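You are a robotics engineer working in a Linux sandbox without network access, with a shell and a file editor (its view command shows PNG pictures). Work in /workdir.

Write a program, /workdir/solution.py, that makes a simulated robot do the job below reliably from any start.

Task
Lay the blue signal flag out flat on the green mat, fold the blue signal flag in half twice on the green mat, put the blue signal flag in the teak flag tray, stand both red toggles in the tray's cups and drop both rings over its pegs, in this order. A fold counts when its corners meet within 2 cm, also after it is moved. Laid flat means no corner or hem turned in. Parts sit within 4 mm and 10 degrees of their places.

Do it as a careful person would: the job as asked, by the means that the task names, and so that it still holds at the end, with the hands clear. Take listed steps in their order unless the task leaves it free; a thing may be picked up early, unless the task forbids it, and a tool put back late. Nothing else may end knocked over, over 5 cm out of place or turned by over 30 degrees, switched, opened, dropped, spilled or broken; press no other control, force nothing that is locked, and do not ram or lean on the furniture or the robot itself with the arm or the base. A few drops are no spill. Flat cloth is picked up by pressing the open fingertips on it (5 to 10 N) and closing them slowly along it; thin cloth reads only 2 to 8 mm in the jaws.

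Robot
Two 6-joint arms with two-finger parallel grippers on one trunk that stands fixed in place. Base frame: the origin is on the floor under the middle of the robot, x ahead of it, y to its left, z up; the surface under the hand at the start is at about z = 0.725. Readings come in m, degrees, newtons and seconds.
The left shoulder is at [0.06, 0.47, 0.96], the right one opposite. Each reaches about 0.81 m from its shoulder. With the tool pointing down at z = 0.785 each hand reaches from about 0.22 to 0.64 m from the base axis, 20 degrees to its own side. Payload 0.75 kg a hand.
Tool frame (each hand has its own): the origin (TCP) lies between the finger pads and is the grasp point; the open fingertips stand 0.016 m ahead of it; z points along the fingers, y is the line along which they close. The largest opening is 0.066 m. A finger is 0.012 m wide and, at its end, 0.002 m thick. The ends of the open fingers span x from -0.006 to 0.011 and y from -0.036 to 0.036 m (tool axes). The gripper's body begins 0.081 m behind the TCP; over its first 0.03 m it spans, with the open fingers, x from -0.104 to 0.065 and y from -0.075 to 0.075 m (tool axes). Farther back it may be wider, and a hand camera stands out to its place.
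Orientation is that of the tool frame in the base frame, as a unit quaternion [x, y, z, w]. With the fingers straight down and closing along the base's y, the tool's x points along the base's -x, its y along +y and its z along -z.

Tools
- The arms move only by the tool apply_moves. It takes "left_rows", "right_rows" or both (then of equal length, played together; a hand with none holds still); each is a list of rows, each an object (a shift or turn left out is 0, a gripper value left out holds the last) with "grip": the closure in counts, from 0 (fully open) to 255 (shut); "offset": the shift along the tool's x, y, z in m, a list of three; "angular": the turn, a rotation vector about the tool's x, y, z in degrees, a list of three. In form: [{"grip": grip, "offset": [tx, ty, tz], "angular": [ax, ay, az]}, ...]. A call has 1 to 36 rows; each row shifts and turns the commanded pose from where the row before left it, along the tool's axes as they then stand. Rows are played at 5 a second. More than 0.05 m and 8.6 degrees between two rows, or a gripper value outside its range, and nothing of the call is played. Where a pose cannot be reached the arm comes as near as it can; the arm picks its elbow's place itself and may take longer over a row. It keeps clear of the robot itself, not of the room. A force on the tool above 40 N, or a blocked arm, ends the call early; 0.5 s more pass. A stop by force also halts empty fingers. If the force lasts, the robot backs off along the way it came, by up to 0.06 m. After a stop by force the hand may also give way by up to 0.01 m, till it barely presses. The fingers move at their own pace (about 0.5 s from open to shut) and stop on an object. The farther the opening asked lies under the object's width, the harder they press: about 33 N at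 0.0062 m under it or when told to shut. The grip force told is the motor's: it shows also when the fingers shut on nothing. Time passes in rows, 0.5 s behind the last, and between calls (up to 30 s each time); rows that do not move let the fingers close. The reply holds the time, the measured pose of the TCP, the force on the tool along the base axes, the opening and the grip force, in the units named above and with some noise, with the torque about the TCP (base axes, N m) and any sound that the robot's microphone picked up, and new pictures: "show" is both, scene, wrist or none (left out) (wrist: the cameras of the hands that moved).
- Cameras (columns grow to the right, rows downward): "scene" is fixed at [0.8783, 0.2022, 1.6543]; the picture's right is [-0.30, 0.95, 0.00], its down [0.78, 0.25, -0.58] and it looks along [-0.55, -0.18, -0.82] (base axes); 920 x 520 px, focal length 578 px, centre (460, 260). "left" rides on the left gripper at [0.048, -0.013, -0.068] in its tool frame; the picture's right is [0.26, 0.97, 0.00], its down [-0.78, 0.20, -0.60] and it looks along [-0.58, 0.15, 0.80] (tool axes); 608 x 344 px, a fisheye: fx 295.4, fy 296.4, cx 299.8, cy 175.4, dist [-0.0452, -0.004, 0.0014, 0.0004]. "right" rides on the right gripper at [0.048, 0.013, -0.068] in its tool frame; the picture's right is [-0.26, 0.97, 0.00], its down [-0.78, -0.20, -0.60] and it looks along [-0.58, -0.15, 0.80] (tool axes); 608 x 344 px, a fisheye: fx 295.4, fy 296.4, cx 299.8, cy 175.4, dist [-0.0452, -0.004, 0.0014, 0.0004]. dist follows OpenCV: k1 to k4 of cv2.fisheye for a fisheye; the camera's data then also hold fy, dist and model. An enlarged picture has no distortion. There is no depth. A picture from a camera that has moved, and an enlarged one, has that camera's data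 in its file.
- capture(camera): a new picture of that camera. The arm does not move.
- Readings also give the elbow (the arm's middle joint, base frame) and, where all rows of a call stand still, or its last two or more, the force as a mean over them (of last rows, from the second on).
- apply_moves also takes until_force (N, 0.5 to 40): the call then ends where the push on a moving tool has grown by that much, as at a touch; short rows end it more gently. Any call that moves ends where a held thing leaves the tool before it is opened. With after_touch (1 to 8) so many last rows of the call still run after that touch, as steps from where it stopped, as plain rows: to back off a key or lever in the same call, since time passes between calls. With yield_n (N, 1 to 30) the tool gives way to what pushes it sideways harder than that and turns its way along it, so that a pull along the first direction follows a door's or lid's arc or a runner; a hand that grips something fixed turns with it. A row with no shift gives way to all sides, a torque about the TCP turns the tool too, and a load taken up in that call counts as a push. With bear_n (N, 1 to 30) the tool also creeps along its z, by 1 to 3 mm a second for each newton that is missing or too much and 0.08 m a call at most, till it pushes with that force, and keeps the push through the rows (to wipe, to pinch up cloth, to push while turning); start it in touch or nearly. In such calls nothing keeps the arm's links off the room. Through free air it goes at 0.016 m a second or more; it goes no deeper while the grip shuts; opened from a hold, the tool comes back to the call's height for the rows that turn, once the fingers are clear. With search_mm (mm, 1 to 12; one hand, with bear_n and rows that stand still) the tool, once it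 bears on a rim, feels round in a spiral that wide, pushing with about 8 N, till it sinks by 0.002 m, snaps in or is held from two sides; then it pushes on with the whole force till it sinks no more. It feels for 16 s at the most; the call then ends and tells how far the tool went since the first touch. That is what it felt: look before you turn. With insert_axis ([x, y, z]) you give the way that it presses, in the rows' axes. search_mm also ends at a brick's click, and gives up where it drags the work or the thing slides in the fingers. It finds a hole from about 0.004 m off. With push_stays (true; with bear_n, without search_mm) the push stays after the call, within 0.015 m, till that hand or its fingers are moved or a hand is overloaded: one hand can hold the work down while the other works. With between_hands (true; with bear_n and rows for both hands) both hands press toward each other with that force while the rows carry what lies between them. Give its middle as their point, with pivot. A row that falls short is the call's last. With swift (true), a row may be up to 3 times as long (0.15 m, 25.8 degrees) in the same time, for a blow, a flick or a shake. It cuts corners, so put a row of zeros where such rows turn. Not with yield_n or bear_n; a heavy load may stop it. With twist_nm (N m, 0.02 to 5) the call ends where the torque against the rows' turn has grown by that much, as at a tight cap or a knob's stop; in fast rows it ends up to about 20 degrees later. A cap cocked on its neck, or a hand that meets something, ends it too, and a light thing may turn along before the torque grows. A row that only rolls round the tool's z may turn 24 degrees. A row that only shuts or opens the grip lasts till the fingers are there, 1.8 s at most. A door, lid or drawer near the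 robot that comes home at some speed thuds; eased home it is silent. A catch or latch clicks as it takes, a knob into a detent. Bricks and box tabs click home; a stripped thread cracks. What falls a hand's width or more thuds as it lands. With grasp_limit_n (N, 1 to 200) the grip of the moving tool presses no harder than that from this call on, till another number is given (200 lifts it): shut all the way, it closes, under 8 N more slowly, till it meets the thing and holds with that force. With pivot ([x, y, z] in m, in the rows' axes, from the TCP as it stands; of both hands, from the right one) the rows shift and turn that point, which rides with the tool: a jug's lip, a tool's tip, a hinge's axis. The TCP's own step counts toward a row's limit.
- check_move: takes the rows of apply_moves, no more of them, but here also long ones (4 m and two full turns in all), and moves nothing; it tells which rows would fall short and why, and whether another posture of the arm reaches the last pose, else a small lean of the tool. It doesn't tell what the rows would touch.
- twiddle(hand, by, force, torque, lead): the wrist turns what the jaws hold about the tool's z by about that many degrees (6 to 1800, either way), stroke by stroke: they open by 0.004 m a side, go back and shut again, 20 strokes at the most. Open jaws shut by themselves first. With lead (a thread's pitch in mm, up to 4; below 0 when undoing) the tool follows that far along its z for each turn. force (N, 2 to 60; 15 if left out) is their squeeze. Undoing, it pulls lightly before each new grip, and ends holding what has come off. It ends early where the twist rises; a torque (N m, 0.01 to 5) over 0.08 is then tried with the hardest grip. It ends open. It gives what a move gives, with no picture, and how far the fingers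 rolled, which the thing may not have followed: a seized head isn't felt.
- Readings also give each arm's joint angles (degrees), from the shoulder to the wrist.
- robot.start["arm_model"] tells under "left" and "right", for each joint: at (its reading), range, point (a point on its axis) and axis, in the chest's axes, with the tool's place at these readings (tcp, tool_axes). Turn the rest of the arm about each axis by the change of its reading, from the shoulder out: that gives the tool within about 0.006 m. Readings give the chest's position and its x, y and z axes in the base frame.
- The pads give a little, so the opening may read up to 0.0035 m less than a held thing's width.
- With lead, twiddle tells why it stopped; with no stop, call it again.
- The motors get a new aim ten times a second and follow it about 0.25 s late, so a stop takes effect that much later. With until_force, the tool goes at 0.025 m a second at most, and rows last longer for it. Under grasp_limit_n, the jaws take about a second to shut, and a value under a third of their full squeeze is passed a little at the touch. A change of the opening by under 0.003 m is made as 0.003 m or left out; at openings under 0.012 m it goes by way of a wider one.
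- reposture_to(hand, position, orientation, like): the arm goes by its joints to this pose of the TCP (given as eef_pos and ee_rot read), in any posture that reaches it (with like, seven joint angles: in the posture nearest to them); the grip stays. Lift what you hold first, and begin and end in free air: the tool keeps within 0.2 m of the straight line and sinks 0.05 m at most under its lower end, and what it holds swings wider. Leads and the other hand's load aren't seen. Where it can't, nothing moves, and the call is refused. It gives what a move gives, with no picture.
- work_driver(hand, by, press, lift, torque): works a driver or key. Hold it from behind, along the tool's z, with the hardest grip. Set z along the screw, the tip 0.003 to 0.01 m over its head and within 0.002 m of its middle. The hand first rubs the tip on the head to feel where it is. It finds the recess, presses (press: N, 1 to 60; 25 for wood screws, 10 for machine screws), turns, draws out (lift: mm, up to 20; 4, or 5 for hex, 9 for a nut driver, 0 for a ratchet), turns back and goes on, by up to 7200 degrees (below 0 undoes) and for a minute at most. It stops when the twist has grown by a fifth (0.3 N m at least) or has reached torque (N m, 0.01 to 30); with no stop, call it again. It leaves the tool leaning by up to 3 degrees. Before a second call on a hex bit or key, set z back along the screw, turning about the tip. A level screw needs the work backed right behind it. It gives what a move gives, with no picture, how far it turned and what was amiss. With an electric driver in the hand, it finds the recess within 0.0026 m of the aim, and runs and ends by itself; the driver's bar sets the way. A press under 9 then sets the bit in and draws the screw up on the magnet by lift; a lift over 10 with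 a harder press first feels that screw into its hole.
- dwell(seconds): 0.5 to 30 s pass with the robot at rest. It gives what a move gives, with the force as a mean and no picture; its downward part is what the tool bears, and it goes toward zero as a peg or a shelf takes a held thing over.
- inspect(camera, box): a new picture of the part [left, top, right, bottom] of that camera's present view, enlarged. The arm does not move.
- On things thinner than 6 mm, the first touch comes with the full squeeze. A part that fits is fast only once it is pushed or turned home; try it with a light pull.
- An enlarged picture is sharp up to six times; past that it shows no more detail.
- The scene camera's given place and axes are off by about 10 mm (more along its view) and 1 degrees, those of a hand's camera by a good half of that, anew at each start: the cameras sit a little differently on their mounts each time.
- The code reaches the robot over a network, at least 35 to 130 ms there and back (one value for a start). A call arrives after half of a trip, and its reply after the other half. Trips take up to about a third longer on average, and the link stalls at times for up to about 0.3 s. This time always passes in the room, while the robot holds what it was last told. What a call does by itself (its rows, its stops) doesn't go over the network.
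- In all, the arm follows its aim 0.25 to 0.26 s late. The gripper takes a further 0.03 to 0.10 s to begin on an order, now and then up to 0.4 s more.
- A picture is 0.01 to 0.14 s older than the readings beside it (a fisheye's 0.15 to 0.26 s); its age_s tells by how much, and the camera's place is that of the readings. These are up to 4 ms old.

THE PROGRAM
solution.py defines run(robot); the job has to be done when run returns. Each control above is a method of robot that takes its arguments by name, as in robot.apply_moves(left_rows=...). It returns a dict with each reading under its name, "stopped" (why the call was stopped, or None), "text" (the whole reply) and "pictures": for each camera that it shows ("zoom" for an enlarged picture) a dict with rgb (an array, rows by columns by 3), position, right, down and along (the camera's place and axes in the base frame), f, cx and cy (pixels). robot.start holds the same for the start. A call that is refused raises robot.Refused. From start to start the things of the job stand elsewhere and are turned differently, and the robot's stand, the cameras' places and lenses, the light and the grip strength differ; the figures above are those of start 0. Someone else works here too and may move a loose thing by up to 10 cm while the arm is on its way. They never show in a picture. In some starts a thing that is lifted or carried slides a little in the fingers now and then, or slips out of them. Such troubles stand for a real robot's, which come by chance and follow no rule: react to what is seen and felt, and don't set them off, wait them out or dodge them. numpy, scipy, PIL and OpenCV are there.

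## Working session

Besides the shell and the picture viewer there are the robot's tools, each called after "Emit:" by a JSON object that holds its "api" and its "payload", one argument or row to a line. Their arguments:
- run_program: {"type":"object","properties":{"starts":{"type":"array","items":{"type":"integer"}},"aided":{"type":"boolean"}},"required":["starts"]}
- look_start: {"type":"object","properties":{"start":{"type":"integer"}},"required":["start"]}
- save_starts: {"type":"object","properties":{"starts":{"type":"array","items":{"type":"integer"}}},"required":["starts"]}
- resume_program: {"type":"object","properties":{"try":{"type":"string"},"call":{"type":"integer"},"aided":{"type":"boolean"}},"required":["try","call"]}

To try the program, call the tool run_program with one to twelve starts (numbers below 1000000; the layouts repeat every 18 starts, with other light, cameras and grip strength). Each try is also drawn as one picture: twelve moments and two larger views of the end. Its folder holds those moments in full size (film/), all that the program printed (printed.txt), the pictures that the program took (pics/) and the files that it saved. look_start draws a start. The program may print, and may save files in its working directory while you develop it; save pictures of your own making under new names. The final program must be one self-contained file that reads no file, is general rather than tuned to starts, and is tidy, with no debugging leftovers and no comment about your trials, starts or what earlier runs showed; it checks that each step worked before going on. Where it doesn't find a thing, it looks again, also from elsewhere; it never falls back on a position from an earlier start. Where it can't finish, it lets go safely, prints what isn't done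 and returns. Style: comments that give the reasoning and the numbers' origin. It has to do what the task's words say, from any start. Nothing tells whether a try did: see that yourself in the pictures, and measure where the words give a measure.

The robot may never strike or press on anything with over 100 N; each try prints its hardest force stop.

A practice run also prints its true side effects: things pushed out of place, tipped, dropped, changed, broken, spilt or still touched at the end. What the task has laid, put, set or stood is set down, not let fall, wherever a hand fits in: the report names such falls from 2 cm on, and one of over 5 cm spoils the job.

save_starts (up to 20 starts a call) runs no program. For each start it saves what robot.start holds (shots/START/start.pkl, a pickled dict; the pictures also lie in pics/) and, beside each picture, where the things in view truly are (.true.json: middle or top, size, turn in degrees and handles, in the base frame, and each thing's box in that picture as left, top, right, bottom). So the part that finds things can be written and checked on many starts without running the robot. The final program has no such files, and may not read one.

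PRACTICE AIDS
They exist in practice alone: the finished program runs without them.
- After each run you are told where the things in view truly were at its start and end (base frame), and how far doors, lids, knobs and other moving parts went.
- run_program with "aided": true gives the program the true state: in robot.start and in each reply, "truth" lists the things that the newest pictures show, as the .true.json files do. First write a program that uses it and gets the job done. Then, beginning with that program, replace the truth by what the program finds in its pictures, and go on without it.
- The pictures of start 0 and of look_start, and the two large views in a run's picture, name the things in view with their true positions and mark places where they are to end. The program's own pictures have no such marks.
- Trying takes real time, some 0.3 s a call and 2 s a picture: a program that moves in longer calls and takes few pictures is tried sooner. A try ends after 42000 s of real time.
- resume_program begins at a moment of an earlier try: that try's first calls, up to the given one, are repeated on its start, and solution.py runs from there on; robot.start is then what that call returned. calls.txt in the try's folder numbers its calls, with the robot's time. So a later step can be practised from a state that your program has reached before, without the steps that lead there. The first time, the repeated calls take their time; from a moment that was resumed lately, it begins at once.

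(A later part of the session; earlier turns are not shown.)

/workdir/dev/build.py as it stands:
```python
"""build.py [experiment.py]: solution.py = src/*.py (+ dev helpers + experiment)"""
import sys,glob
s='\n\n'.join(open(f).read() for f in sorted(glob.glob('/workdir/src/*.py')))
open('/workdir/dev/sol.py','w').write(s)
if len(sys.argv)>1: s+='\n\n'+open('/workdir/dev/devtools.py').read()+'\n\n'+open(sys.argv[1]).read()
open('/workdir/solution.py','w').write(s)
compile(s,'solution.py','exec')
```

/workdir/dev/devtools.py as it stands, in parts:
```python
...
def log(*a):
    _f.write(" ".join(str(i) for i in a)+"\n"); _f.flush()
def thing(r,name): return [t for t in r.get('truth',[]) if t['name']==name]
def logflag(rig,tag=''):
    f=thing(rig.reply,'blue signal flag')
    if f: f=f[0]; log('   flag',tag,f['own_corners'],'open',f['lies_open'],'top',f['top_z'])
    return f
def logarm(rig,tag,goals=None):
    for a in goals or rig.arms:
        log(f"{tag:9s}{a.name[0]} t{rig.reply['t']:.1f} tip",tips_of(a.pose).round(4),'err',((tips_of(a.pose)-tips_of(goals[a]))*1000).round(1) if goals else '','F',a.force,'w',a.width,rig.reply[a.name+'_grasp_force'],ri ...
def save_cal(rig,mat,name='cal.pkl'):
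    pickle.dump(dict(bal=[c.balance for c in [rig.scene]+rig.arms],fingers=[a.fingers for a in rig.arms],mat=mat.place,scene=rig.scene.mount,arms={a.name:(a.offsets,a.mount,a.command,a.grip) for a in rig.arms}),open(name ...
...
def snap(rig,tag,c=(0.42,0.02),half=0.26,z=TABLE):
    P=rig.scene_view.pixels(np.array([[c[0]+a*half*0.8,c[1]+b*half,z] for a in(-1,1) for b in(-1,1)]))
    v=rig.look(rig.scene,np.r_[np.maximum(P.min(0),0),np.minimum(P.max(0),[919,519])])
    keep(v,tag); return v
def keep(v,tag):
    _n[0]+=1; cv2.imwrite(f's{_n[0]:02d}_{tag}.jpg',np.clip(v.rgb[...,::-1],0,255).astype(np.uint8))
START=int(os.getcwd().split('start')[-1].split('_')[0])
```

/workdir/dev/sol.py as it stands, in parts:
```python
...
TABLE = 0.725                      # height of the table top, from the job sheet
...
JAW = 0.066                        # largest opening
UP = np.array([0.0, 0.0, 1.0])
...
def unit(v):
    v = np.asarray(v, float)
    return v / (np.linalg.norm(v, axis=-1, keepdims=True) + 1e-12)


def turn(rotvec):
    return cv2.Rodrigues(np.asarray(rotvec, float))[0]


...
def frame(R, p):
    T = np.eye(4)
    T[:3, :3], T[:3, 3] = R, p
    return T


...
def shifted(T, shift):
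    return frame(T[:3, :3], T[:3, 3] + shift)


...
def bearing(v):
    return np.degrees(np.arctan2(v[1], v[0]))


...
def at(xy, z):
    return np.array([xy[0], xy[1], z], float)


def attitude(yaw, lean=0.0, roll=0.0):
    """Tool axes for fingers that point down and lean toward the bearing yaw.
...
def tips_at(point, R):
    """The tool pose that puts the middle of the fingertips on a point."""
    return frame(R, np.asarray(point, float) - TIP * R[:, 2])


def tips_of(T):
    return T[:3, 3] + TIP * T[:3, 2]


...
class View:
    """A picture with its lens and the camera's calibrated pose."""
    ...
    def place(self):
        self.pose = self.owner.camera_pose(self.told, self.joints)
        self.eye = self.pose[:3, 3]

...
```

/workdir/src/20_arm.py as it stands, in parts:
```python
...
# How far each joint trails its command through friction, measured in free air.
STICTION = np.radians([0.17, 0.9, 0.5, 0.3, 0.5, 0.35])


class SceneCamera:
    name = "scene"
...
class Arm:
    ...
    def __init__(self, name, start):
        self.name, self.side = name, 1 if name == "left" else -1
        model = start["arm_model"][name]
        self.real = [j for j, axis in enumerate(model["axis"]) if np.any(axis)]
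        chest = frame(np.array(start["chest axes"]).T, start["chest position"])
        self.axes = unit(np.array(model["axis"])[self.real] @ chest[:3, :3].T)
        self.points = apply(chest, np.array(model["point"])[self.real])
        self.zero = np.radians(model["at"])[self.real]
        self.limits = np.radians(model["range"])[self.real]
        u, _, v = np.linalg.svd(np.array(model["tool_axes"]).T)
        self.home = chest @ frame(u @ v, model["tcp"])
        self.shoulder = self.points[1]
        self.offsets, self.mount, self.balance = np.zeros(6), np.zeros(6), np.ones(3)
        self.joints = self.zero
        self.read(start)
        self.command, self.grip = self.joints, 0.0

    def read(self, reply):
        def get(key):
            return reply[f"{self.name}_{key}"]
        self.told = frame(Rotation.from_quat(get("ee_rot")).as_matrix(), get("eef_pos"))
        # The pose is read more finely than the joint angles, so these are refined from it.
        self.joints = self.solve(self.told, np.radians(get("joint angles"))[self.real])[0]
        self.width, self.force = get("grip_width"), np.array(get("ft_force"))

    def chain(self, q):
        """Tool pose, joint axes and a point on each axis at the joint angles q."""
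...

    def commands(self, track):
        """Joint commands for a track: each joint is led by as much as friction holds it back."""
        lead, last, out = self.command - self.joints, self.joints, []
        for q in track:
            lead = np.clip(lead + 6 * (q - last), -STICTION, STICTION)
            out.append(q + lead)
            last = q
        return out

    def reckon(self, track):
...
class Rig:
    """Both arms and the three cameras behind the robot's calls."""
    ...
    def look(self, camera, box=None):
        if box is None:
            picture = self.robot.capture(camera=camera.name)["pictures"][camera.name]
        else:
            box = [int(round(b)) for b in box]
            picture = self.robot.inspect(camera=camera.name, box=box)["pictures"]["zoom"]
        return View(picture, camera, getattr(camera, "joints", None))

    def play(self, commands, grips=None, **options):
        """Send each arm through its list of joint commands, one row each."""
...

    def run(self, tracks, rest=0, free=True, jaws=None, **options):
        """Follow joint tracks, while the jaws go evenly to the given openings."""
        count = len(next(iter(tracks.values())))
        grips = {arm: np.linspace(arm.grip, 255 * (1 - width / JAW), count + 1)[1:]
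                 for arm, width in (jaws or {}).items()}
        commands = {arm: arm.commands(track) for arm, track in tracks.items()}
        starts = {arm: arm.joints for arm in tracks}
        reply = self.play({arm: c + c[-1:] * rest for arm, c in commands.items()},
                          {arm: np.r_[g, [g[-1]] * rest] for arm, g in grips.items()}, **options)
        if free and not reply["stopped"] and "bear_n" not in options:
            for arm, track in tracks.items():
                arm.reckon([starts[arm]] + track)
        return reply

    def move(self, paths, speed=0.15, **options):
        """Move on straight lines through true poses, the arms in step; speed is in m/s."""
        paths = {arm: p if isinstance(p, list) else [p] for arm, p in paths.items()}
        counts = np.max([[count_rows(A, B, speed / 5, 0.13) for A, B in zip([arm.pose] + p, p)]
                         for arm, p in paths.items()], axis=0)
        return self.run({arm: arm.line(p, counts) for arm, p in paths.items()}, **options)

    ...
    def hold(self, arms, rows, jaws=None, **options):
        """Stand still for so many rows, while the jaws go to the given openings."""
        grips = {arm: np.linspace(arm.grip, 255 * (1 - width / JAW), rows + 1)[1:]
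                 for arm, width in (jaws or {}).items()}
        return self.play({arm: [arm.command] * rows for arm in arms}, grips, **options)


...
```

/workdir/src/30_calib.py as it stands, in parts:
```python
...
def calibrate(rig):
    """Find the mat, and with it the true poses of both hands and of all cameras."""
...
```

View /workdir/dev/m.png

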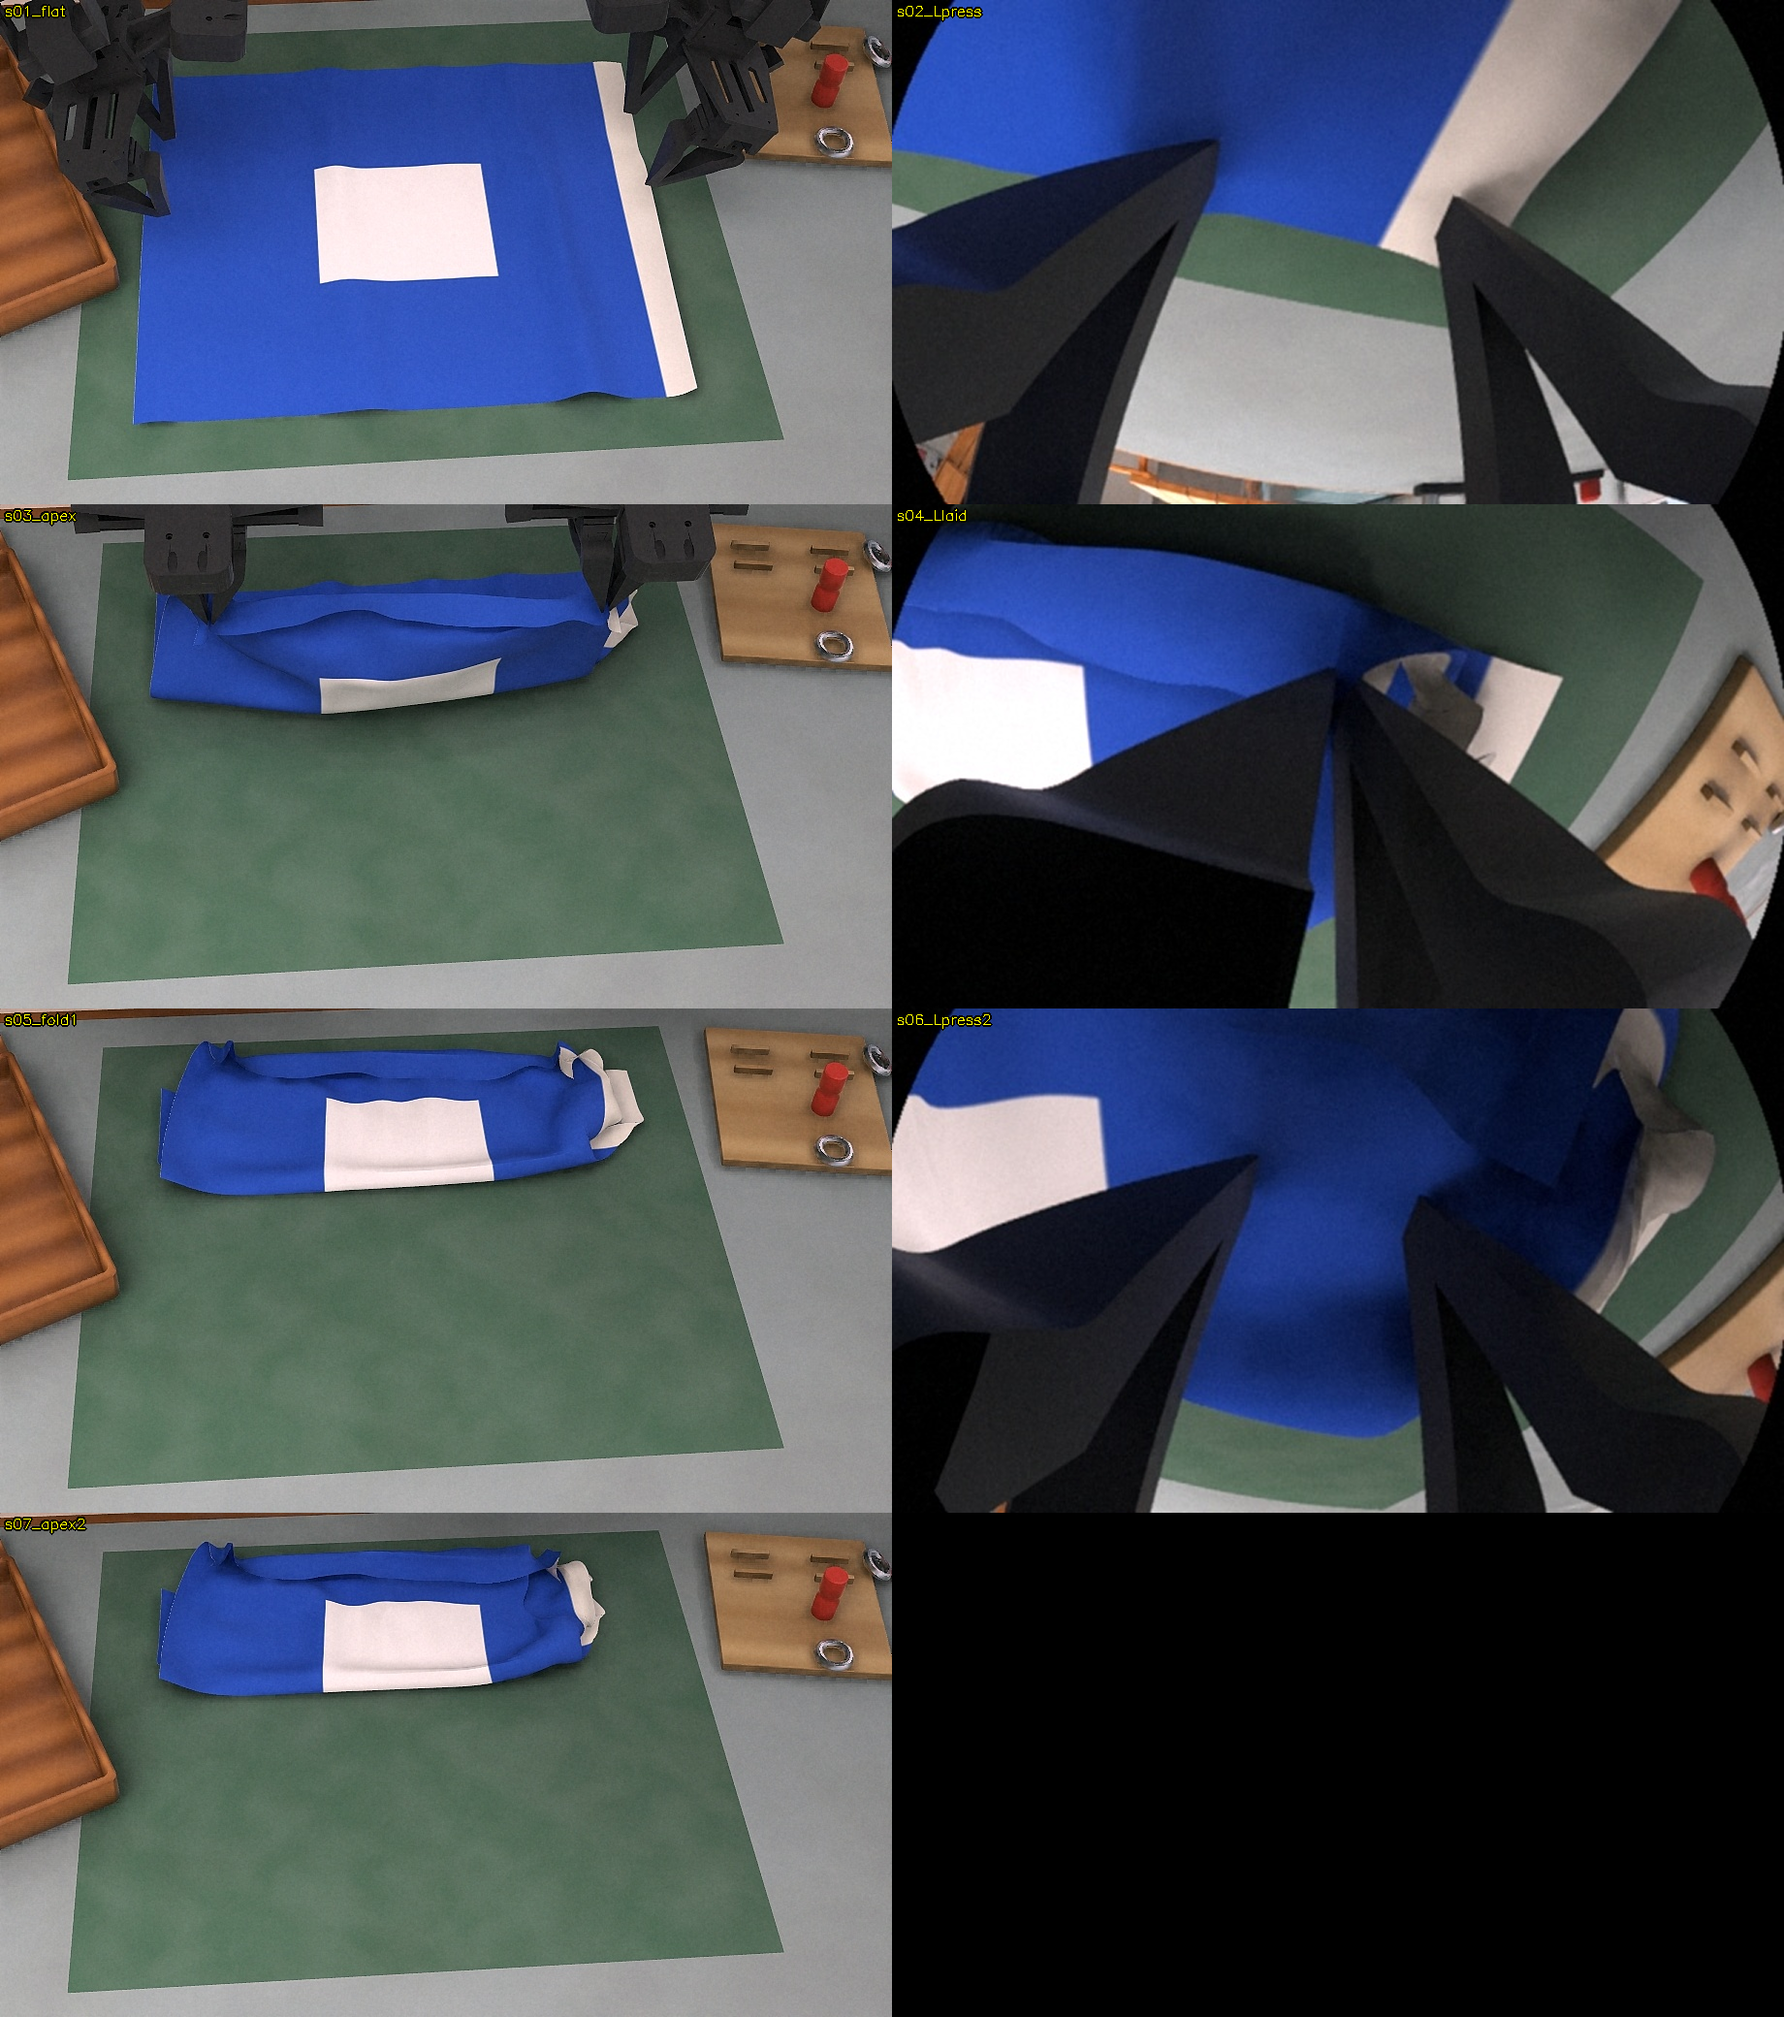

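```bash
cd /workdir && python3 - <<'E'
import re
s=open('src/20_arm.py').read()
s=s.replace('''STICTION = np.radians([0.17, 0.9, 0.5, 0.3, 0.5, 0.35])
''','''STICTION = np.radians([0.17, 0.9, 0.5, 0.3, 0.5, 0.35])
# The torque per radian of lead, from how far the hand gives under a known push.
STIFFNESS = np.array([200.0, 200.0, 170.0, 30.0, 45.0, 30.0])
''')
s=s.replace('''        self.command, self.grip = self.joints, 0.0
''','''        self.command, self.grip, self.push = self.joints, 0.0, np.zeros(3)
''')
s=s.replace('''    def commands(self, track):
        """Joint commands for a track: each joint is led by as much as friction holds it back."""
        lead, last, out = self.command - self.joints, self.joints, []
        for q in track:
            lead = np.clip(lead + 6 * (q - last), -STICTION, STICTION)
            out.append(q + lead)
            last = q
        return out
''','''    def bend(self, q, force):
        """The lead of each joint that makes the fingertips push with this force."""
        T, axes, points = self.chain(q)
        return np.cross(axes, tips_of(T) - points) @ force / STIFFNESS

    def commands(self, track, push):
        """Joint commands for a track: each joint is led by as much as friction holds it back.

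        The push of the fingertips changes to the new one over the first rows.
        """
        lead = self.command - self.joints - self.bend(self.joints, self.push)
        last, out = self.joints, []
        for i, q in enumerate(track):
            lead = np.clip(lead + 6 * (q - last), -STICTION, STICTION)
            share = min(1, (i + 1) / min(len(track), 3))
            out.append(q + lead + self.bend(q, self.push + share * (push - self.push)))
            last = q
        self.push = push
        return out
''')
s=s.replace('''    def run(self, tracks, rest=0, free=True, jaws=None, **options):''','''    def run(self, tracks, rest=0, free=True, jaws=None, push=None, **options):''')
s=s.replace('''        commands = {arm: arm.commands(track) for arm, track in tracks.items()}
''','''        commands = {arm: arm.commands(track, push[arm] if push else np.zeros(3))
                    for arm, track in tracks.items()}
''')
s=s.replace('''        if free and not reply["stopped"] and "bear_n" not in options:''','''        if free and not push and not reply["stopped"] and "bear_n" not in options:''')
open('src/20_arm.py','w').write(s)
E
cat > dev/x4.py <<'E'
V=START//18
def corners(rig,off): return np.c_[np.array(thing(rig.reply,'blue signal flag')[0]['own_corners'])[:,:2]+off,np.full(4,TABLE)]
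def gaps(rig,tag):
    f=logflag(rig,tag); C=np.array(f['own_corners'])
    log('   GAPS',tag,'03',((C[3]-C[0])*1000).round(),'12',((C[2]-C[1])*1000).round(),'01',((C[1]-C[0])*1000).round(),'32',((C[2]-C[3])*1000).round())
def press(rig,G,w,force,z=0.002,hover=0.03):
    up={a:shifted(T,UP*hover) for a,T in G.items()}
    rig.move(up,0.22,jaws={a:w for a in G}); logarm(rig,'above',up)
    dn={a:shifted(T,UP*z) for a,T in G.items()}
    rig.move(dn,0.05,free=False); logarm(rig,'down',dn)
    rig.run({a:[a.joints]*3 for a in G},push={a:-UP*force for a in G}); logarm(rig,'bear',G)
def shut(rig,arms,mode):
    if mode==0:
        w0=arms[0].width
        ws=[0.052,0.04,0.028,0.016]; ws=[w for w in ws if w<w0-0.005]+[0,0]
        rig.play({a:[a.command]*len(ws) for a in arms},{a:[255*(1-w/JAW) for w in ws] for a in arms})
    else:
        rig.play({a:[a.command]*2 for a in arms},{a:[255,255] for a in arms},grasp_limit_n=40)
    logarm(rig,'shut')
def drag(rig,G,force,mu=0.5,speed=0.05):
    P={a:force*(mu*unit((tips_of(T)-tips_of(a.pose))*[1,1,0])-UP) for a,T in G.items()}
    G={a:tips_at(at(tips_of(T),tips_of(a.pose)[2]),T[:3,:3]) for a,T in G.items()}
    rig.move(G,speed,push=P); logarm(rig,'drag',G)
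def lay(rig,G,way,length,h,extra,tilt,back,zend,tag):
    "G: pinch poses; way: direction in which the fold edge travels"
    axis=np.cross(UP,way); P={}
    for a,T in G.items():
        p=at(tips_of(T),TABLE); R=T[:3,:3]; P[a]=[]
        def pose(s,z,t): return tips_at(p+way*s+UP*z,turn(axis*np.radians(t))@R)
        P[a]=[pose(0,0.04,0),pose(0,h,0),pose(-back,h,0)]
        s0=-back+extra
        P[a]+=[pose(s0,length-0.01,0),pose(s0+0.5*length,0.5*length+0.005,tilt*0.6),pose(s0+length+0.005,zend,tilt)]
    rig.move({a:P[a][:2] for a in G},0.08); logarm(rig,'lift',{a:P[a][1] for a in G}); gaps(rig,tag+'top'); snap(rig,tag+'top')
    rig.move({a:P[a][2:4] for a in G},0.08); gaps(rig,tag+'touch')
    rig.move({a:P[a][4:] for a in G},0.08); logarm(rig,'laid',{a:P[a][-1] for a in G}); gaps(rig,tag+'laid')
    rig.hold(list(G),1,jaws={a:0.02 for a in G})
    rig.move({a:[shifted(a.pose,way*0.045+UP*0.02),shifted(a.pose,way*0.05+UP*0.12+[0,a.side*0.05,0])] for a in G},0.12); gaps(rig,tag.upper()); snap(rig,tag)
def run(robot):
    rig=Rig(robot); L,R=rig.arms
    mat=calibrate(rig); save_cal(rig,mat); rig.scene_view=View(robot.start['pictures']['scene'],rig.scene)
    off=mat.place[:2]-thing(robot.start,'green mat')[0]['top'][:2]; log('V',V,'mat',mat.place,off)
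    C=corners(rig,off); my=mat.place[1]
    eL=unit(C[3]-C[0]); eR=unit(C[2]-C[1])
    s=[0.12,0.15,0.15][V%3]; F=[5,5,3][V%3]
    pL=C[0]+s*eL+0.012*np.cross(eL,UP); pR=C[1]+s*eR-0.02*np.cross(eR,UP)
    G={L:tips_at(pL,attitude(bearing(eL)-90,15)),R:tips_at(pR,attitude(bearing(eR)+90,15))}
    rig.move({a:shifted(T,UP*0.08) for a,T in G.items()},0.22)
    press(rig,G,JAW,F)
    W=0.376
    iL=(tips_of(L.pose)-C[0])@np.cross(eL,UP); iR=-(tips_of(R.pose)-C[1])@np.cross(eR,UP); log('insets',iL,iR)
    G={L:tips_at([0.425-0.15+s,my+W/2-iL,TABLE],attitude(-90,15)),R:tips_at([0.425-0.15+s,my-W/2+iR,TABLE],attitude(90,15))}
    drag(rig,G,F); logflag(rig)
    drag(rig,G,F,speed=0.02); logflag(rig)
    G={a:shifted(a.pose,UP*0.06) for a in rig.arms}; rig.move(G); logarm(rig,'up',G); logflag(rig,'FLAT'); snap(rig,'flat')
    # fold 1
    inset,w,h,extra,tilt=[(.02,.066,.14,.03,35),(.05,.066,.14,.03,35),(.08,.066,.14,.03,35),(.02,.05,.15,.03,35),(.05,.05,.15,.03,35),(.08,.05,.15,.03,35),
       (.02,.066,.17,.05,35),(.05,.066,.17,.05,35),(.08,.066,.17,.05,35),(.05,.066,.12,.03,35),(.05,.066,.14,.03,0),(.05,.066,.14,.07,35)][V%12]
    C=corners(rig,off); mL=(C[0]+C[3])/2; mR=(C[1]+C[2])/2; u=unit(mL-mR); way=np.cross(UP,u)
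    G={L:tips_at(mL-inset*u,attitude(bearing(-u),10)),R:tips_at(mR+inset*u,attitude(bearing(u),10))}
    if inset>0.06: G={L:tips_at(mL-inset*u,attitude(bearing(-u),25)),R:tips_at(mR+inset*u,attitude(bearing(u),25))}
    rig.move({a:shifted(T,UP*0.06) for a,T in G.items()},0.22)
    press(rig,G,w,6); shut(rig,[L,R],V%2); gaps(rig,'shut')
    lay(rig,G,way,0.15-w/2,h,extra,tilt,0.06+extra-0.03,0.012,'fold1')
    # fold 2
    F,along,h,extra=[(6,.5,.19,.03),(10,.5,.19,.03),(6,.5,.22,.05),(10,.5,.17,.03)][V%4]
    rig.move({L:frame(attitude(0),[0.3,0.4,0.95])},0.22)
    C=corners(rig,off); mL=(C[0]+C[3])/2; mR=(C[1]+C[2])/2; u=unit(mL-mR); 
    mid=(mL+mR)/2+np.cross(UP,u)*0.143*along
    G={R:tips_at(mid,attitude(bearing(u)-90,10))}
    rig.move({a:shifted(T,UP*0.08) for a,T in G.items()},0.22)
    press(rig,G,JAW,F,z=0.005,hover=0.045); shut(rig,[R],V%2); gaps(rig,'shut2')
    lay(rig,G,-u,0.19-JAW/2,h,extra,35,0.08+extra-0.03,0.016,'fold2')
    rig.move({R:frame(attitude(0,-20),[0.36,my-0.03,0.95])},0.22); keep(rig.look(R),'Rtop')
E
python3 dev/build.py dev/x4.py && cat dev/fake.py && cd /tmp && mkdir -p f_start0 && cd f_start0 && timeout 500 python3 /workdir/dev/fake.py 0 | tail -5
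```

```text
"""A kinematic stand-in for syntax/reach checks: replays pictures, moves perfectly."""
import pickle,sys,os,numpy as np,json
from scipy.spatial.transform import Rotation as Rot
class Fake:
    class Refused(Exception): pass
    def __init__(s,start):
        s.start=pickle.load(open(f'/workdir/shots/{start}/start.pkl','rb')); s.start['truth']=json.load(open(f'/workdir/shots/{start}/pics/000_scene.true.json'))['things']; s.r=dict(s.start)
    def apply_moves(s,**k):
        r=dict(s.r)
        for h in('left','right'):
            p=np.array(r[h+'_eef_pos']);R=Rot.from_quat(r[h+'_ee_rot']);rows=k.get(h+'_rows',[]); assert len(rows)<=36
            for w in rows:
                assert np.linalg.norm(w['offset'])<=0.05 and np.linalg.norm(w['angular'])<=8.6 and 0<=w.get('grip',0)<=255,w
                p=p+R.apply(w['offset']);R=R*Rot.from_rotvec(w['angular'],degrees=True); r['t']+=0.2/len([x for x in k if x.endswith('rows')])
                a=s.arms[h]; q,ok=a.solve(s.S.frame(R.as_matrix(),p),np.radians(r[h+'_joint angles'])[a.real]); 
                if not ok: print('unreachable',h,p)
                J=np.zeros(7);J[a.real]=np.degrees(q);r[h+'_joint angles']=J
                if 'grip' in w: r[h+'_grip_width']=0.066*(1-w['grip']/255)
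            r[h+'_eef_pos']=p;r[h+'_ee_rot']=R.as_quat()
        r['t']+=0.5; s.r=r; return r
    def capture(s,camera): return s.r
    def inspect(s,camera,box): return {'pictures':{'zoom':s.start['pictures'][camera]}}
if __name__=='__main__':
    st=int(sys.argv[1]); d=f'/tmp/fake_start{st}'; os.makedirs(d,exist_ok=True); os.chdir(d); sys.path.insert(0,'/workdir')
    import solution as S
    f=Fake(st%18); f.S=S; f.arms={h:S.Arm(h,f.start) for h in('left','right')}
    def cal(rig):
        for a in rig.arms: a.fingers=None
        return S.Mat(*f.start['truth'][1]['top'][:2],0)
    S.calibrate=cal; S.run(f); print('t',f.r['t'])
unreachable right [ 0.3605 -0.0226  0.9406]
t 50.300000000000246
```

```bash
cd /workdir && sed -i 's/frame(attitude(0,-20),\[0.36,my-0.03,0.95\])/frame(attitude(45,0),[0.33,my-0.13,0.9])/' dev/x4.py && python3 dev/build.py dev/x4.py && for s in 0 36 144 198; do timeout 500 python3 /workdir/dev/fake.py $s | tail -3; done
```

```text
t 50.70000000000025
t 52.90000000000028
t 52.900000000000304
t 50.300000000000246
```

Emit:
{"api": "run_program", "payload": {
  "starts": [0,18,36,54,72,90,108,126,144,162,180,198],
  "aided": true
}}

```text
start 0: the program ran to its end; ended at 74 s after 42 calls; force stops 0; side effects: none; picture: runs/007_start0/film.png
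truly, at the start (base frame, m): blue signal flag middle [0.416, 0.02, 0.732], its own corners [[0.277, 0.141, 0.725], [0.268, -0.113, 0.736], [0.568, -0.105, 0.725], [0.572, 0.09, 0.727]], 63% lying open; green mat top [0.415, 0.005, 0.725], turned -90.0 degrees; teak flag tray inside top [0.408, -0.359, 0.731], turned -66.0 degrees; teak flag tray middle [0.385, -0.369, 0.741], turned -66.0 degrees; flag toggle middle [0.268, 0.445, 0.747], turned 27.0 degrees; halyard ring middle [0.282, 0.4, 0.735], turned -65.0 degrees; flag toggle middle [0.329, 0.341, 0.756], turned -42.0 degrees; halyard ring middle [0.374, 0.336, 0.737], turned -177.0 degrees; toggle board middle [0.314, 0.325, 0.733], turned -98.0 degrees
truly, at the end (base frame, m): blue signal flag middle [0.344, -0.042, 0.741], its own corners [[0.33, 0.081, 0.734], [0.32, -0.002, 0.741], [0.42, 0.017, 0.741], [0.39, 0.054, 0.729]], 21% lying open; green mat top [0.415, 0.005, 0.725], turned -90.0 degrees; teak flag tray inside top [0.408, -0.359, 0.731], turned -66.0 degrees; teak flag tray middle [0.385, -0.369, 0.741], turned -66.0 degrees; flag toggle middle [0.268, 0.445, 0.747], turned 27.0 degrees; halyard ring middle [0.282, 0.4, 0.735], turned -65.0 degrees; flag toggle middle [0.329, 0.341, 0.756], turned -42.0 degrees; halyard ring middle [0.374, 0.336, 0.737], turned -177.0 degrees; toggle board middle [0.314, 0.325, 0.733], turned -98.0 degrees

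start 18: the program ran to its end; ended at 84 s after 42 calls; force stops 0; side effects: none; picture: runs/007_start18/film.png
truly, at the start (base frame, m): blue signal flag middle [0.416, 0.02, 0.732], its own corners [[0.277, 0.141, 0.725], [0.268, -0.113, 0.736], [0.568, -0.105, 0.725], [0.572, 0.09, 0.727]], 63% lying open; green mat top [0.415, 0.005, 0.725], turned -90.0 degrees; teak flag tray inside top [0.408, -0.359, 0.731], turned -66.0 degrees; teak flag tray middle [0.385, -0.369, 0.741], turned -66.0 degrees; flag toggle middle [0.268, 0.445, 0.747], turned 27.0 degrees; halyard ring middle [0.282, 0.4, 0.735], turned -65.0 degrees; flag toggle middle [0.329, 0.341, 0.756], turned -42.0 degrees; halyard ring middle [0.374, 0.336, 0.737], turned -177.0 degrees; toggle board middle [0.314, 0.325, 0.733], turned -98.0 degrees
truly, at the end (base frame, m): blue signal flag middle [0.346, -0.056, 0.736], its own corners [[0.385, 0.041, 0.727], [0.378, 0.033, 0.725], [0.386, -0.077, 0.726], [0.401, 0.054, 0.739]], 22% lying open; green mat top [0.415, 0.005, 0.725], turned -90.0 degrees; teak flag tray inside top [0.408, -0.359, 0.731], turned -66.0 degrees; teak flag tray middle [0.385, -0.369, 0.741], turned -66.0 degrees; flag toggle middle [0.268, 0.445, 0.747], turned 27.0 degrees; halyard ring middle [0.282, 0.4, 0.735], turned -65.0 degrees; flag toggle middle [0.329, 0.341, 0.756], turned -42.0 degrees; halyard ring middle [0.374, 0.336, 0.737], turned -177.0 degrees; toggle board middle [0.314, 0.325, 0.733], turned -98.0 degrees

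start 36: the program ran to its end; ended at 84 s after 42 calls; force stops 0; side effects: none; picture: runs/007_start36/film.png
truly, at the start (base frame, m): blue signal flag middle [0.416, 0.02, 0.732], its own corners [[0.277, 0.141, 0.725], [0.268, -0.113, 0.736], [0.568, -0.105, 0.725], [0.572, 0.09, 0.727]], 63% lying open; green mat top [0.415, 0.005, 0.725], turned -90.0 degrees; teak flag tray inside top [0.408, -0.359, 0.731], turned -66.0 degrees; teak flag tray middle [0.385, -0.369, 0.741], turned -66.0 degrees; flag toggle middle [0.268, 0.445, 0.747], turned 27.0 degrees; halyard ring middle [0.282, 0.4, 0.735], turned -65.0 degrees; flag toggle middle [0.329, 0.341, 0.756], turned -42.0 degrees; halyard ring middle [0.374, 0.336, 0.737], turned -177.0 degrees; toggle board middle [0.314, 0.325, 0.733], turned -98.0 degrees
truly, at the end (base frame, m): blue signal flag middle [0.384, -0.034, 0.741], its own corners [[0.404, 0.057, 0.733], [0.367, 0.006, 0.745], [0.439, -0.005, 0.725], [0.435, 0.057, 0.751]], 22% lying open; green mat top [0.415, 0.005, 0.725], turned -90.0 degrees; teak flag tray inside top [0.408, -0.359, 0.731], turned -66.0 degrees; teak flag tray middle [0.385, -0.369, 0.741], turned -66.0 degrees; flag toggle middle [0.268, 0.445, 0.747], turned 27.0 degrees; halyard ring middle [0.282, 0.4, 0.735], turned -65.0 degrees; flag toggle middle [0.329, 0.341, 0.756], turned -42.0 degrees; halyard ring middle [0.374, 0.336, 0.737], turned -177.0 degrees; toggle board middle [0.314, 0.325, 0.733], turned -98.0 degrees

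start 54: the program ran to its end; ended at 78 s after 42 calls; force stops 0; side effects: none; picture: runs/007_start54/film.png
truly, at the start (base frame, m): blue signal flag middle [0.416, 0.02, 0.732], its own corners [[0.277, 0.141, 0.725], [0.268, -0.113, 0.736], [0.568, -0.105, 0.725], [0.572, 0.09, 0.727]], 63% lying open; green mat top [0.415, 0.005, 0.725], turned -90.0 degrees; teak flag tray inside top [0.408, -0.359, 0.731], turned -66.0 degrees; teak flag tray middle [0.385, -0.369, 0.741], turned -66.0 degrees; flag toggle middle [0.268, 0.445, 0.747], turned 27.0 degrees; halyard ring middle [0.282, 0.4, 0.735], turned -65.0 degrees; flag toggle middle [0.329, 0.341, 0.756], turned -42.0 degrees; halyard ring middle [0.374, 0.336, 0.737], turned -177.0 degrees; toggle board middle [0.314, 0.325, 0.733], turned -98.0 degrees
truly, at the end (base frame, m): blue signal flag middle [0.347, -0.058, 0.742], its own corners [[0.382, -0.028, 0.725], [0.358, -0.05, 0.725], [0.386, -0.089, 0.725], [0.388, 0.047, 0.737]], 20% lying open; green mat top [0.415, 0.005, 0.725], turned -90.0 degrees; teak flag tray inside top [0.408, -0.359, 0.731], turned -66.0 degrees; teak flag tray middle [0.385, -0.369, 0.741], turned -66.0 degrees; flag toggle middle [0.268, 0.445, 0.747], turned 27.0 degrees; halyard ring middle [0.282, 0.4, 0.735], turned -65.0 degrees; flag toggle middle [0.329, 0.341, 0.756], turned -42.0 degrees; halyard ring middle [0.374, 0.336, 0.737], turned -177.0 degrees; toggle board middle [0.314, 0.325, 0.733], turned -98.0 degrees

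start 72: the program ran to its end; ended at 75 s after 42 calls; force stops 0; side effects: none; picture: runs/007_start72/film.png
truly, at the start (base frame, m): blue signal flag middle [0.416, 0.02, 0.732], its own corners [[0.277, 0.141, 0.725], [0.268, -0.113, 0.736], [0.568, -0.105, 0.725], [0.572, 0.09, 0.727]], 63% lying open; green mat top [0.415, 0.005, 0.725], turned -90.0 degrees; teak flag tray inside top [0.408, -0.359, 0.731], turned -66.0 degrees; teak flag tray middle [0.385, -0.369, 0.741], turned -66.0 degrees; flag toggle middle [0.268, 0.445, 0.747], turned 27.0 degrees; halyard ring middle [0.282, 0.4, 0.735], turned -65.0 degrees; flag toggle middle [0.329, 0.341, 0.756], turned -42.0 degrees; halyard ring middle [0.374, 0.336, 0.737], turned -177.0 degrees; toggle board middle [0.314, 0.325, 0.733], turned -98.0 degrees
truly, at the end (base frame, m): blue signal flag middle [0.396, 0.072, 0.738], its own corners [[0.432, 0.202, 0.728], [0.287, -0.055, 0.737], [0.545, -0.054, 0.725], [0.445, 0.164, 0.732]], 47% lying open; green mat top [0.415, 0.005, 0.725], turned -90.0 degrees; teak flag tray inside top [0.408, -0.359, 0.731], turned -66.0 degrees; teak flag tray middle [0.385, -0.369, 0.741], turned -66.0 degrees; flag toggle middle [0.268, 0.445, 0.747], turned 27.0 degrees; halyard ring middle [0.282, 0.4, 0.735], turned -65.0 degrees; flag toggle middle [0.329, 0.341, 0.756], turned -42.0 degrees; halyard ring middle [0.374, 0.336, 0.737], turned -177.0 degrees; toggle board middle [0.314, 0.325, 0.733], turned -98.0 degrees

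start 90: the program ran to its end; ended at 79 s after 42 calls; force stops 0; side effects: none; picture: runs/007_start90/film.png
truly, at the start (base frame, m): blue signal flag middle [0.416, 0.02, 0.732], its own corners [[0.277, 0.141, 0.725], [0.268, -0.113, 0.736], [0.568, -0.105, 0.725], [0.572, 0.09, 0.727]], 63% lying open; green mat top [0.415, 0.005, 0.725], turned -90.0 degrees; teak flag tray inside top [0.408, -0.359, 0.731], turned -66.0 degrees; teak flag tray middle [0.385, -0.369, 0.741], turned -66.0 degrees; flag toggle middle [0.268, 0.445, 0.747], turned 27.0 degrees; halyard ring middle [0.282, 0.4, 0.735], turned -65.0 degrees; flag toggle middle [0.329, 0.341, 0.756], turned -42.0 degrees; halyard ring middle [0.374, 0.336, 0.737], turned -177.0 degrees; toggle board middle [0.314, 0.325, 0.733], turned -98.0 degrees
truly, at the end (base frame, m): blue signal flag middle [0.386, -0.058, 0.739], its own corners [[0.464, 0.011, 0.727], [0.427, -0.003, 0.728], [0.47, -0.086, 0.725], [0.463, 0.026, 0.735]], 21% lying open; green mat top [0.415, 0.005, 0.725], turned -90.0 degrees; teak flag tray inside top [0.408, -0.359, 0.731], turned -66.0 degrees; teak flag tray middle [0.385, -0.369, 0.741], turned -66.0 degrees; flag toggle middle [0.268, 0.445, 0.747], turned 27.0 degrees; halyard ring middle [0.282, 0.4, 0.735], turned -65.0 degrees; flag toggle middle [0.329, 0.341, 0.756], turned -42.0 degrees; halyard ring middle [0.374, 0.336, 0.737], turned -177.0 degrees; toggle board middle [0.314, 0.325, 0.733], turned -98.0 degrees

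start 108: the program ran to its end; ended at 83 s after 42 calls; force stops 0; side effects: none; picture: runs/007_start108/film.png
truly, at the start (base frame, m): blue signal flag middle [0.416, 0.02, 0.732], its own corners [[0.277, 0.141, 0.725], [0.268, -0.113, 0.736], [0.568, -0.105, 0.725], [0.572, 0.09, 0.727]], 63% lying open; green mat top [0.415, 0.005, 0.725], turned -90.0 degrees; teak flag tray inside top [0.408, -0.359, 0.731], turned -66.0 degrees; teak flag tray middle [0.385, -0.369, 0.741], turned -66.0 degrees; flag toggle middle [0.268, 0.445, 0.747], turned 27.0 degrees; halyard ring middle [0.282, 0.4, 0.735], turned -65.0 degrees; flag toggle middle [0.329, 0.341, 0.756], turned -42.0 degrees; halyard ring middle [0.374, 0.336, 0.737], turned -177.0 degrees; toggle board middle [0.314, 0.325, 0.733], turned -98.0 degrees
truly, at the end (base frame, m): blue signal flag middle [0.336, -0.035, 0.742], its own corners [[0.295, 0.067, 0.726], [0.321, -0.043, 0.725], [0.42, -0.019, 0.725], [0.427, 0.036, 0.736]], 23% lying open; green mat top [0.415, 0.005, 0.725], turned -90.0 degrees; teak flag tray inside top [0.408, -0.359, 0.731], turned -66.0 degrees; teak flag tray middle [0.385, -0.369, 0.741], turned -66.0 degrees; flag toggle middle [0.268, 0.445, 0.747], turned 27.0 degrees; halyard ring middle [0.282, 0.4, 0.735], turned -65.0 degrees; flag toggle middle [0.329, 0.341, 0.756], turned -42.0 degrees; halyard ring middle [0.374, 0.336, 0.737], turned -177.0 degrees; toggle board middle [0.314, 0.325, 0.733], turned -98.0 degrees

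start 126: the program ran to its end; ended at 76 s after 42 calls; force stops 0; side effects: none; picture: runs/007_start126/film.png
truly, at the start (base frame, m): blue signal flag middle [0.416, 0.02, 0.732], its own corners [[0.277, 0.141, 0.725], [0.268, -0.113, 0.736], [0.568, -0.105, 0.725], [0.572, 0.09, 0.727]], 63% lying open; green mat top [0.415, 0.005, 0.725], turned -90.0 degrees; teak flag tray inside top [0.408, -0.359, 0.731], turned -66.0 degrees; teak flag tray middle [0.385, -0.369, 0.741], turned -66.0 degrees; flag toggle middle [0.268, 0.445, 0.747], turned 27.0 degrees; halyard ring middle [0.282, 0.4, 0.735], turned -65.0 degrees; flag toggle middle [0.329, 0.341, 0.756], turned -42.0 degrees; halyard ring middle [0.374, 0.336, 0.737], turned -177.0 degrees; toggle board middle [0.314, 0.325, 0.733], turned -98.0 degrees
truly, at the end (base frame, m): blue signal flag middle [0.35, -0.071, 0.741], its own corners [[0.354, 0.053, 0.734], [0.383, -0.01, 0.743], [0.421, -0.032, 0.742], [0.381, 0.048, 0.736]], 22% lying open; green mat top [0.415, 0.005, 0.725], turned -90.0 degrees; teak flag tray inside top [0.408, -0.359, 0.731], turned -66.0 degrees; teak flag tray middle [0.385, -0.369, 0.741], turned -66.0 degrees; flag toggle middle [0.268, 0.445, 0.747], turned 27.0 degrees; halyard ring middle [0.282, 0.4, 0.735], turned -65.0 degrees; flag toggle middle [0.329, 0.341, 0.756], turned -42.0 degrees; halyard ring middle [0.374, 0.336, 0.737], turned -177.0 degrees; toggle board middle [0.314, 0.325, 0.733], turned -98.0 degrees

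start 144: the program ran to its end; ended at 79 s after 42 calls; force stops 0; side effects: none; picture: runs/007_start144/film.png
truly, at the start (base frame, m): blue signal flag middle [0.416, 0.02, 0.732], its own corners [[0.277, 0.141, 0.725], [0.268, -0.113, 0.736], [0.568, -0.105, 0.725], [0.572, 0.09, 0.727]], 63% lying open; green mat top [0.415, 0.005, 0.725], turned -90.0 degrees; teak flag tray inside top [0.408, -0.359, 0.731], turned -66.0 degrees; teak flag tray middle [0.385, -0.369, 0.741], turned -66.0 degrees; flag toggle middle [0.268, 0.445, 0.747], turned 27.0 degrees; halyard ring middle [0.282, 0.4, 0.735], turned -65.0 degrees; flag toggle middle [0.329, 0.341, 0.756], turned -42.0 degrees; halyard ring middle [0.374, 0.336, 0.737], turned -177.0 degrees; toggle board middle [0.314, 0.325, 0.733], turned -98.0 degrees
truly, at the end (base frame, m): blue signal flag middle [0.377, -0.054, 0.741], its own corners [[0.384, 0.022, 0.748], [0.412, 0.021, 0.725], [0.457, -0.066, 0.73], [0.412, 0.049, 0.729]], 21% lying open; green mat top [0.415, 0.005, 0.725], turned -90.0 degrees; teak flag tray inside top [0.408, -0.359, 0.731], turned -66.0 degrees; teak flag tray middle [0.385, -0.369, 0.741], turned -66.0 degrees; flag toggle middle [0.268, 0.445, 0.747], turned 27.0 degrees; halyard ring middle [0.282, 0.4, 0.735], turned -65.0 degrees; flag toggle middle [0.329, 0.341, 0.756], turned -42.0 degrees; halyard ring middle [0.374, 0.336, 0.737], turned -177.0 degrees; toggle board middle [0.314, 0.325, 0.733], turned -98.0 degrees

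start 162: the program ran to its end; ended at 81 s after 42 calls; force stops 0; side effects: none; picture: runs/007_start162/film.png
truly, at the start (base frame, m): blue signal flag middle [0.416, 0.02, 0.732], its own corners [[0.277, 0.141, 0.725], [0.268, -0.113, 0.736], [0.568, -0.105, 0.725], [0.572, 0.09, 0.727]], 63% lying open; green mat top [0.415, 0.005, 0.725], turned -90.0 degrees; teak flag tray inside top [0.408, -0.359, 0.731], turned -66.0 degrees; teak flag tray middle [0.385, -0.369, 0.741], turned -66.0 degrees; flag toggle middle [0.268, 0.445, 0.747], turned 27.0 degrees; halyard ring middle [0.282, 0.4, 0.735], turned -65.0 degrees; flag toggle middle [0.329, 0.341, 0.756], turned -42.0 degrees; halyard ring middle [0.374, 0.336, 0.737], turned -177.0 degrees; toggle board middle [0.314, 0.325, 0.733], turned -98.0 degrees
truly, at the end (base frame, m): blue signal flag middle [0.36, -0.048, 0.736], its own corners [[0.428, 0.021, 0.731], [0.408, 0.033, 0.729], [0.412, -0.05, 0.725], [0.429, 0.037, 0.752]], 20% lying open; green mat top [0.415, 0.005, 0.725], turned -90.0 degrees; teak flag tray inside top [0.408, -0.359, 0.731], turned -66.0 degrees; teak flag tray middle [0.385, -0.369, 0.741], turned -66.0 degrees; flag toggle middle [0.268, 0.445, 0.747], turned 27.0 degrees; halyard ring middle [0.282, 0.4, 0.735], turned -65.0 degrees; flag toggle middle [0.329, 0.341, 0.756], turned -42.0 degrees; halyard ring middle [0.374, 0.336, 0.737], turned -177.0 degrees; toggle board middle [0.314, 0.325, 0.733], turned -98.0 degrees

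start 180: the program ran to its end; ended at 76 s after 42 calls; force stops 0; side effects: none; picture: runs/007_start180/film.png
truly, at the start (base frame, m): blue signal flag middle [0.416, 0.02, 0.732], its own corners [[0.277, 0.141, 0.725], [0.268, -0.113, 0.736], [0.568, -0.105, 0.725], [0.572, 0.09, 0.727]], 63% lying open; green mat top [0.415, 0.005, 0.725], turned -90.0 degrees; teak flag tray inside top [0.408, -0.359, 0.731], turned -66.0 degrees; teak flag tray middle [0.385, -0.369, 0.741], turned -66.0 degrees; flag toggle middle [0.268, 0.445, 0.747], turned 27.0 degrees; halyard ring middle [0.282, 0.4, 0.735], turned -65.0 degrees; flag toggle middle [0.329, 0.341, 0.756], turned -42.0 degrees; halyard ring middle [0.374, 0.336, 0.737], turned -177.0 degrees; toggle board middle [0.314, 0.325, 0.733], turned -98.0 degrees
truly, at the end (base frame, m): blue signal flag middle [0.342, -0.029, 0.737], its own corners [[0.406, 0.054, 0.734], [0.384, 0.055, 0.725], [0.421, -0.043, 0.725], [0.409, 0.057, 0.75]], 22% lying open; green mat top [0.415, 0.005, 0.725], turned -90.0 degrees; teak flag tray inside top [0.408, -0.359, 0.731], turned -66.0 degrees; teak flag tray middle [0.385, -0.369, 0.741], turned -66.0 degrees; flag toggle middle [0.268, 0.445, 0.747], turned 27.0 degrees; halyard ring middle [0.282, 0.4, 0.735], turned -65.0 degrees; flag toggle middle [0.329, 0.341, 0.756], turned -42.0 degrees; halyard ring middle [0.374, 0.336, 0.737], turned -177.0 degrees; toggle board middle [0.314, 0.325, 0.733], turned -98.0 degrees

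start 198: the program ran to its end; ended at 86 s after 42 calls; force stops 0; side effects: none; picture: runs/007_start198/film.png
truly, at the start (base frame, m): blue signal flag middle [0.416, 0.02, 0.732], its own corners [[0.277, 0.141, 0.725], [0.268, -0.113, 0.736], [0.568, -0.105, 0.725], [0.572, 0.09, 0.727]], 63% lying open; green mat top [0.415, 0.005, 0.725], turned -90.0 degrees; teak flag tray inside top [0.408, -0.359, 0.731], turned -66.0 degrees; teak flag tray middle [0.385, -0.369, 0.741], turned -66.0 degrees; flag toggle middle [0.268, 0.445, 0.747], turned 27.0 degrees; halyard ring middle [0.282, 0.4, 0.735], turned -65.0 degrees; flag toggle middle [0.329, 0.341, 0.756], turned -42.0 degrees; halyard ring middle [0.374, 0.336, 0.737], turned -177.0 degrees; toggle board middle [0.314, 0.325, 0.733], turned -98.0 degrees
truly, at the end (base frame, m): blue signal flag middle [0.331, -0.052, 0.741], its own corners [[0.354, 0.054, 0.732], [0.382, 0.01, 0.73], [0.404, -0.087, 0.725], [0.373, 0.049, 0.747]], 21% lying open; green mat top [0.415, 0.005, 0.725], turned -90.0 degrees; teak flag tray inside top [0.408, -0.359, 0.731], turned -66.0 degrees; teak flag tray middle [0.385, -0.369, 0.741], turned -66.0 degrees; flag toggle middle [0.268, 0.445, 0.747], turned 27.0 degrees; halyard ring middle [0.282, 0.4, 0.735], turned -65.0 degrees; flag toggle middle [0.329, 0.341, 0.756], turned -42.0 degrees; halyard ring middle [0.374, 0.336, 0.737], turned -177.0 degrees; toggle board middle [0.314, 0.325, 0.733], turned -98.0 degrees
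```

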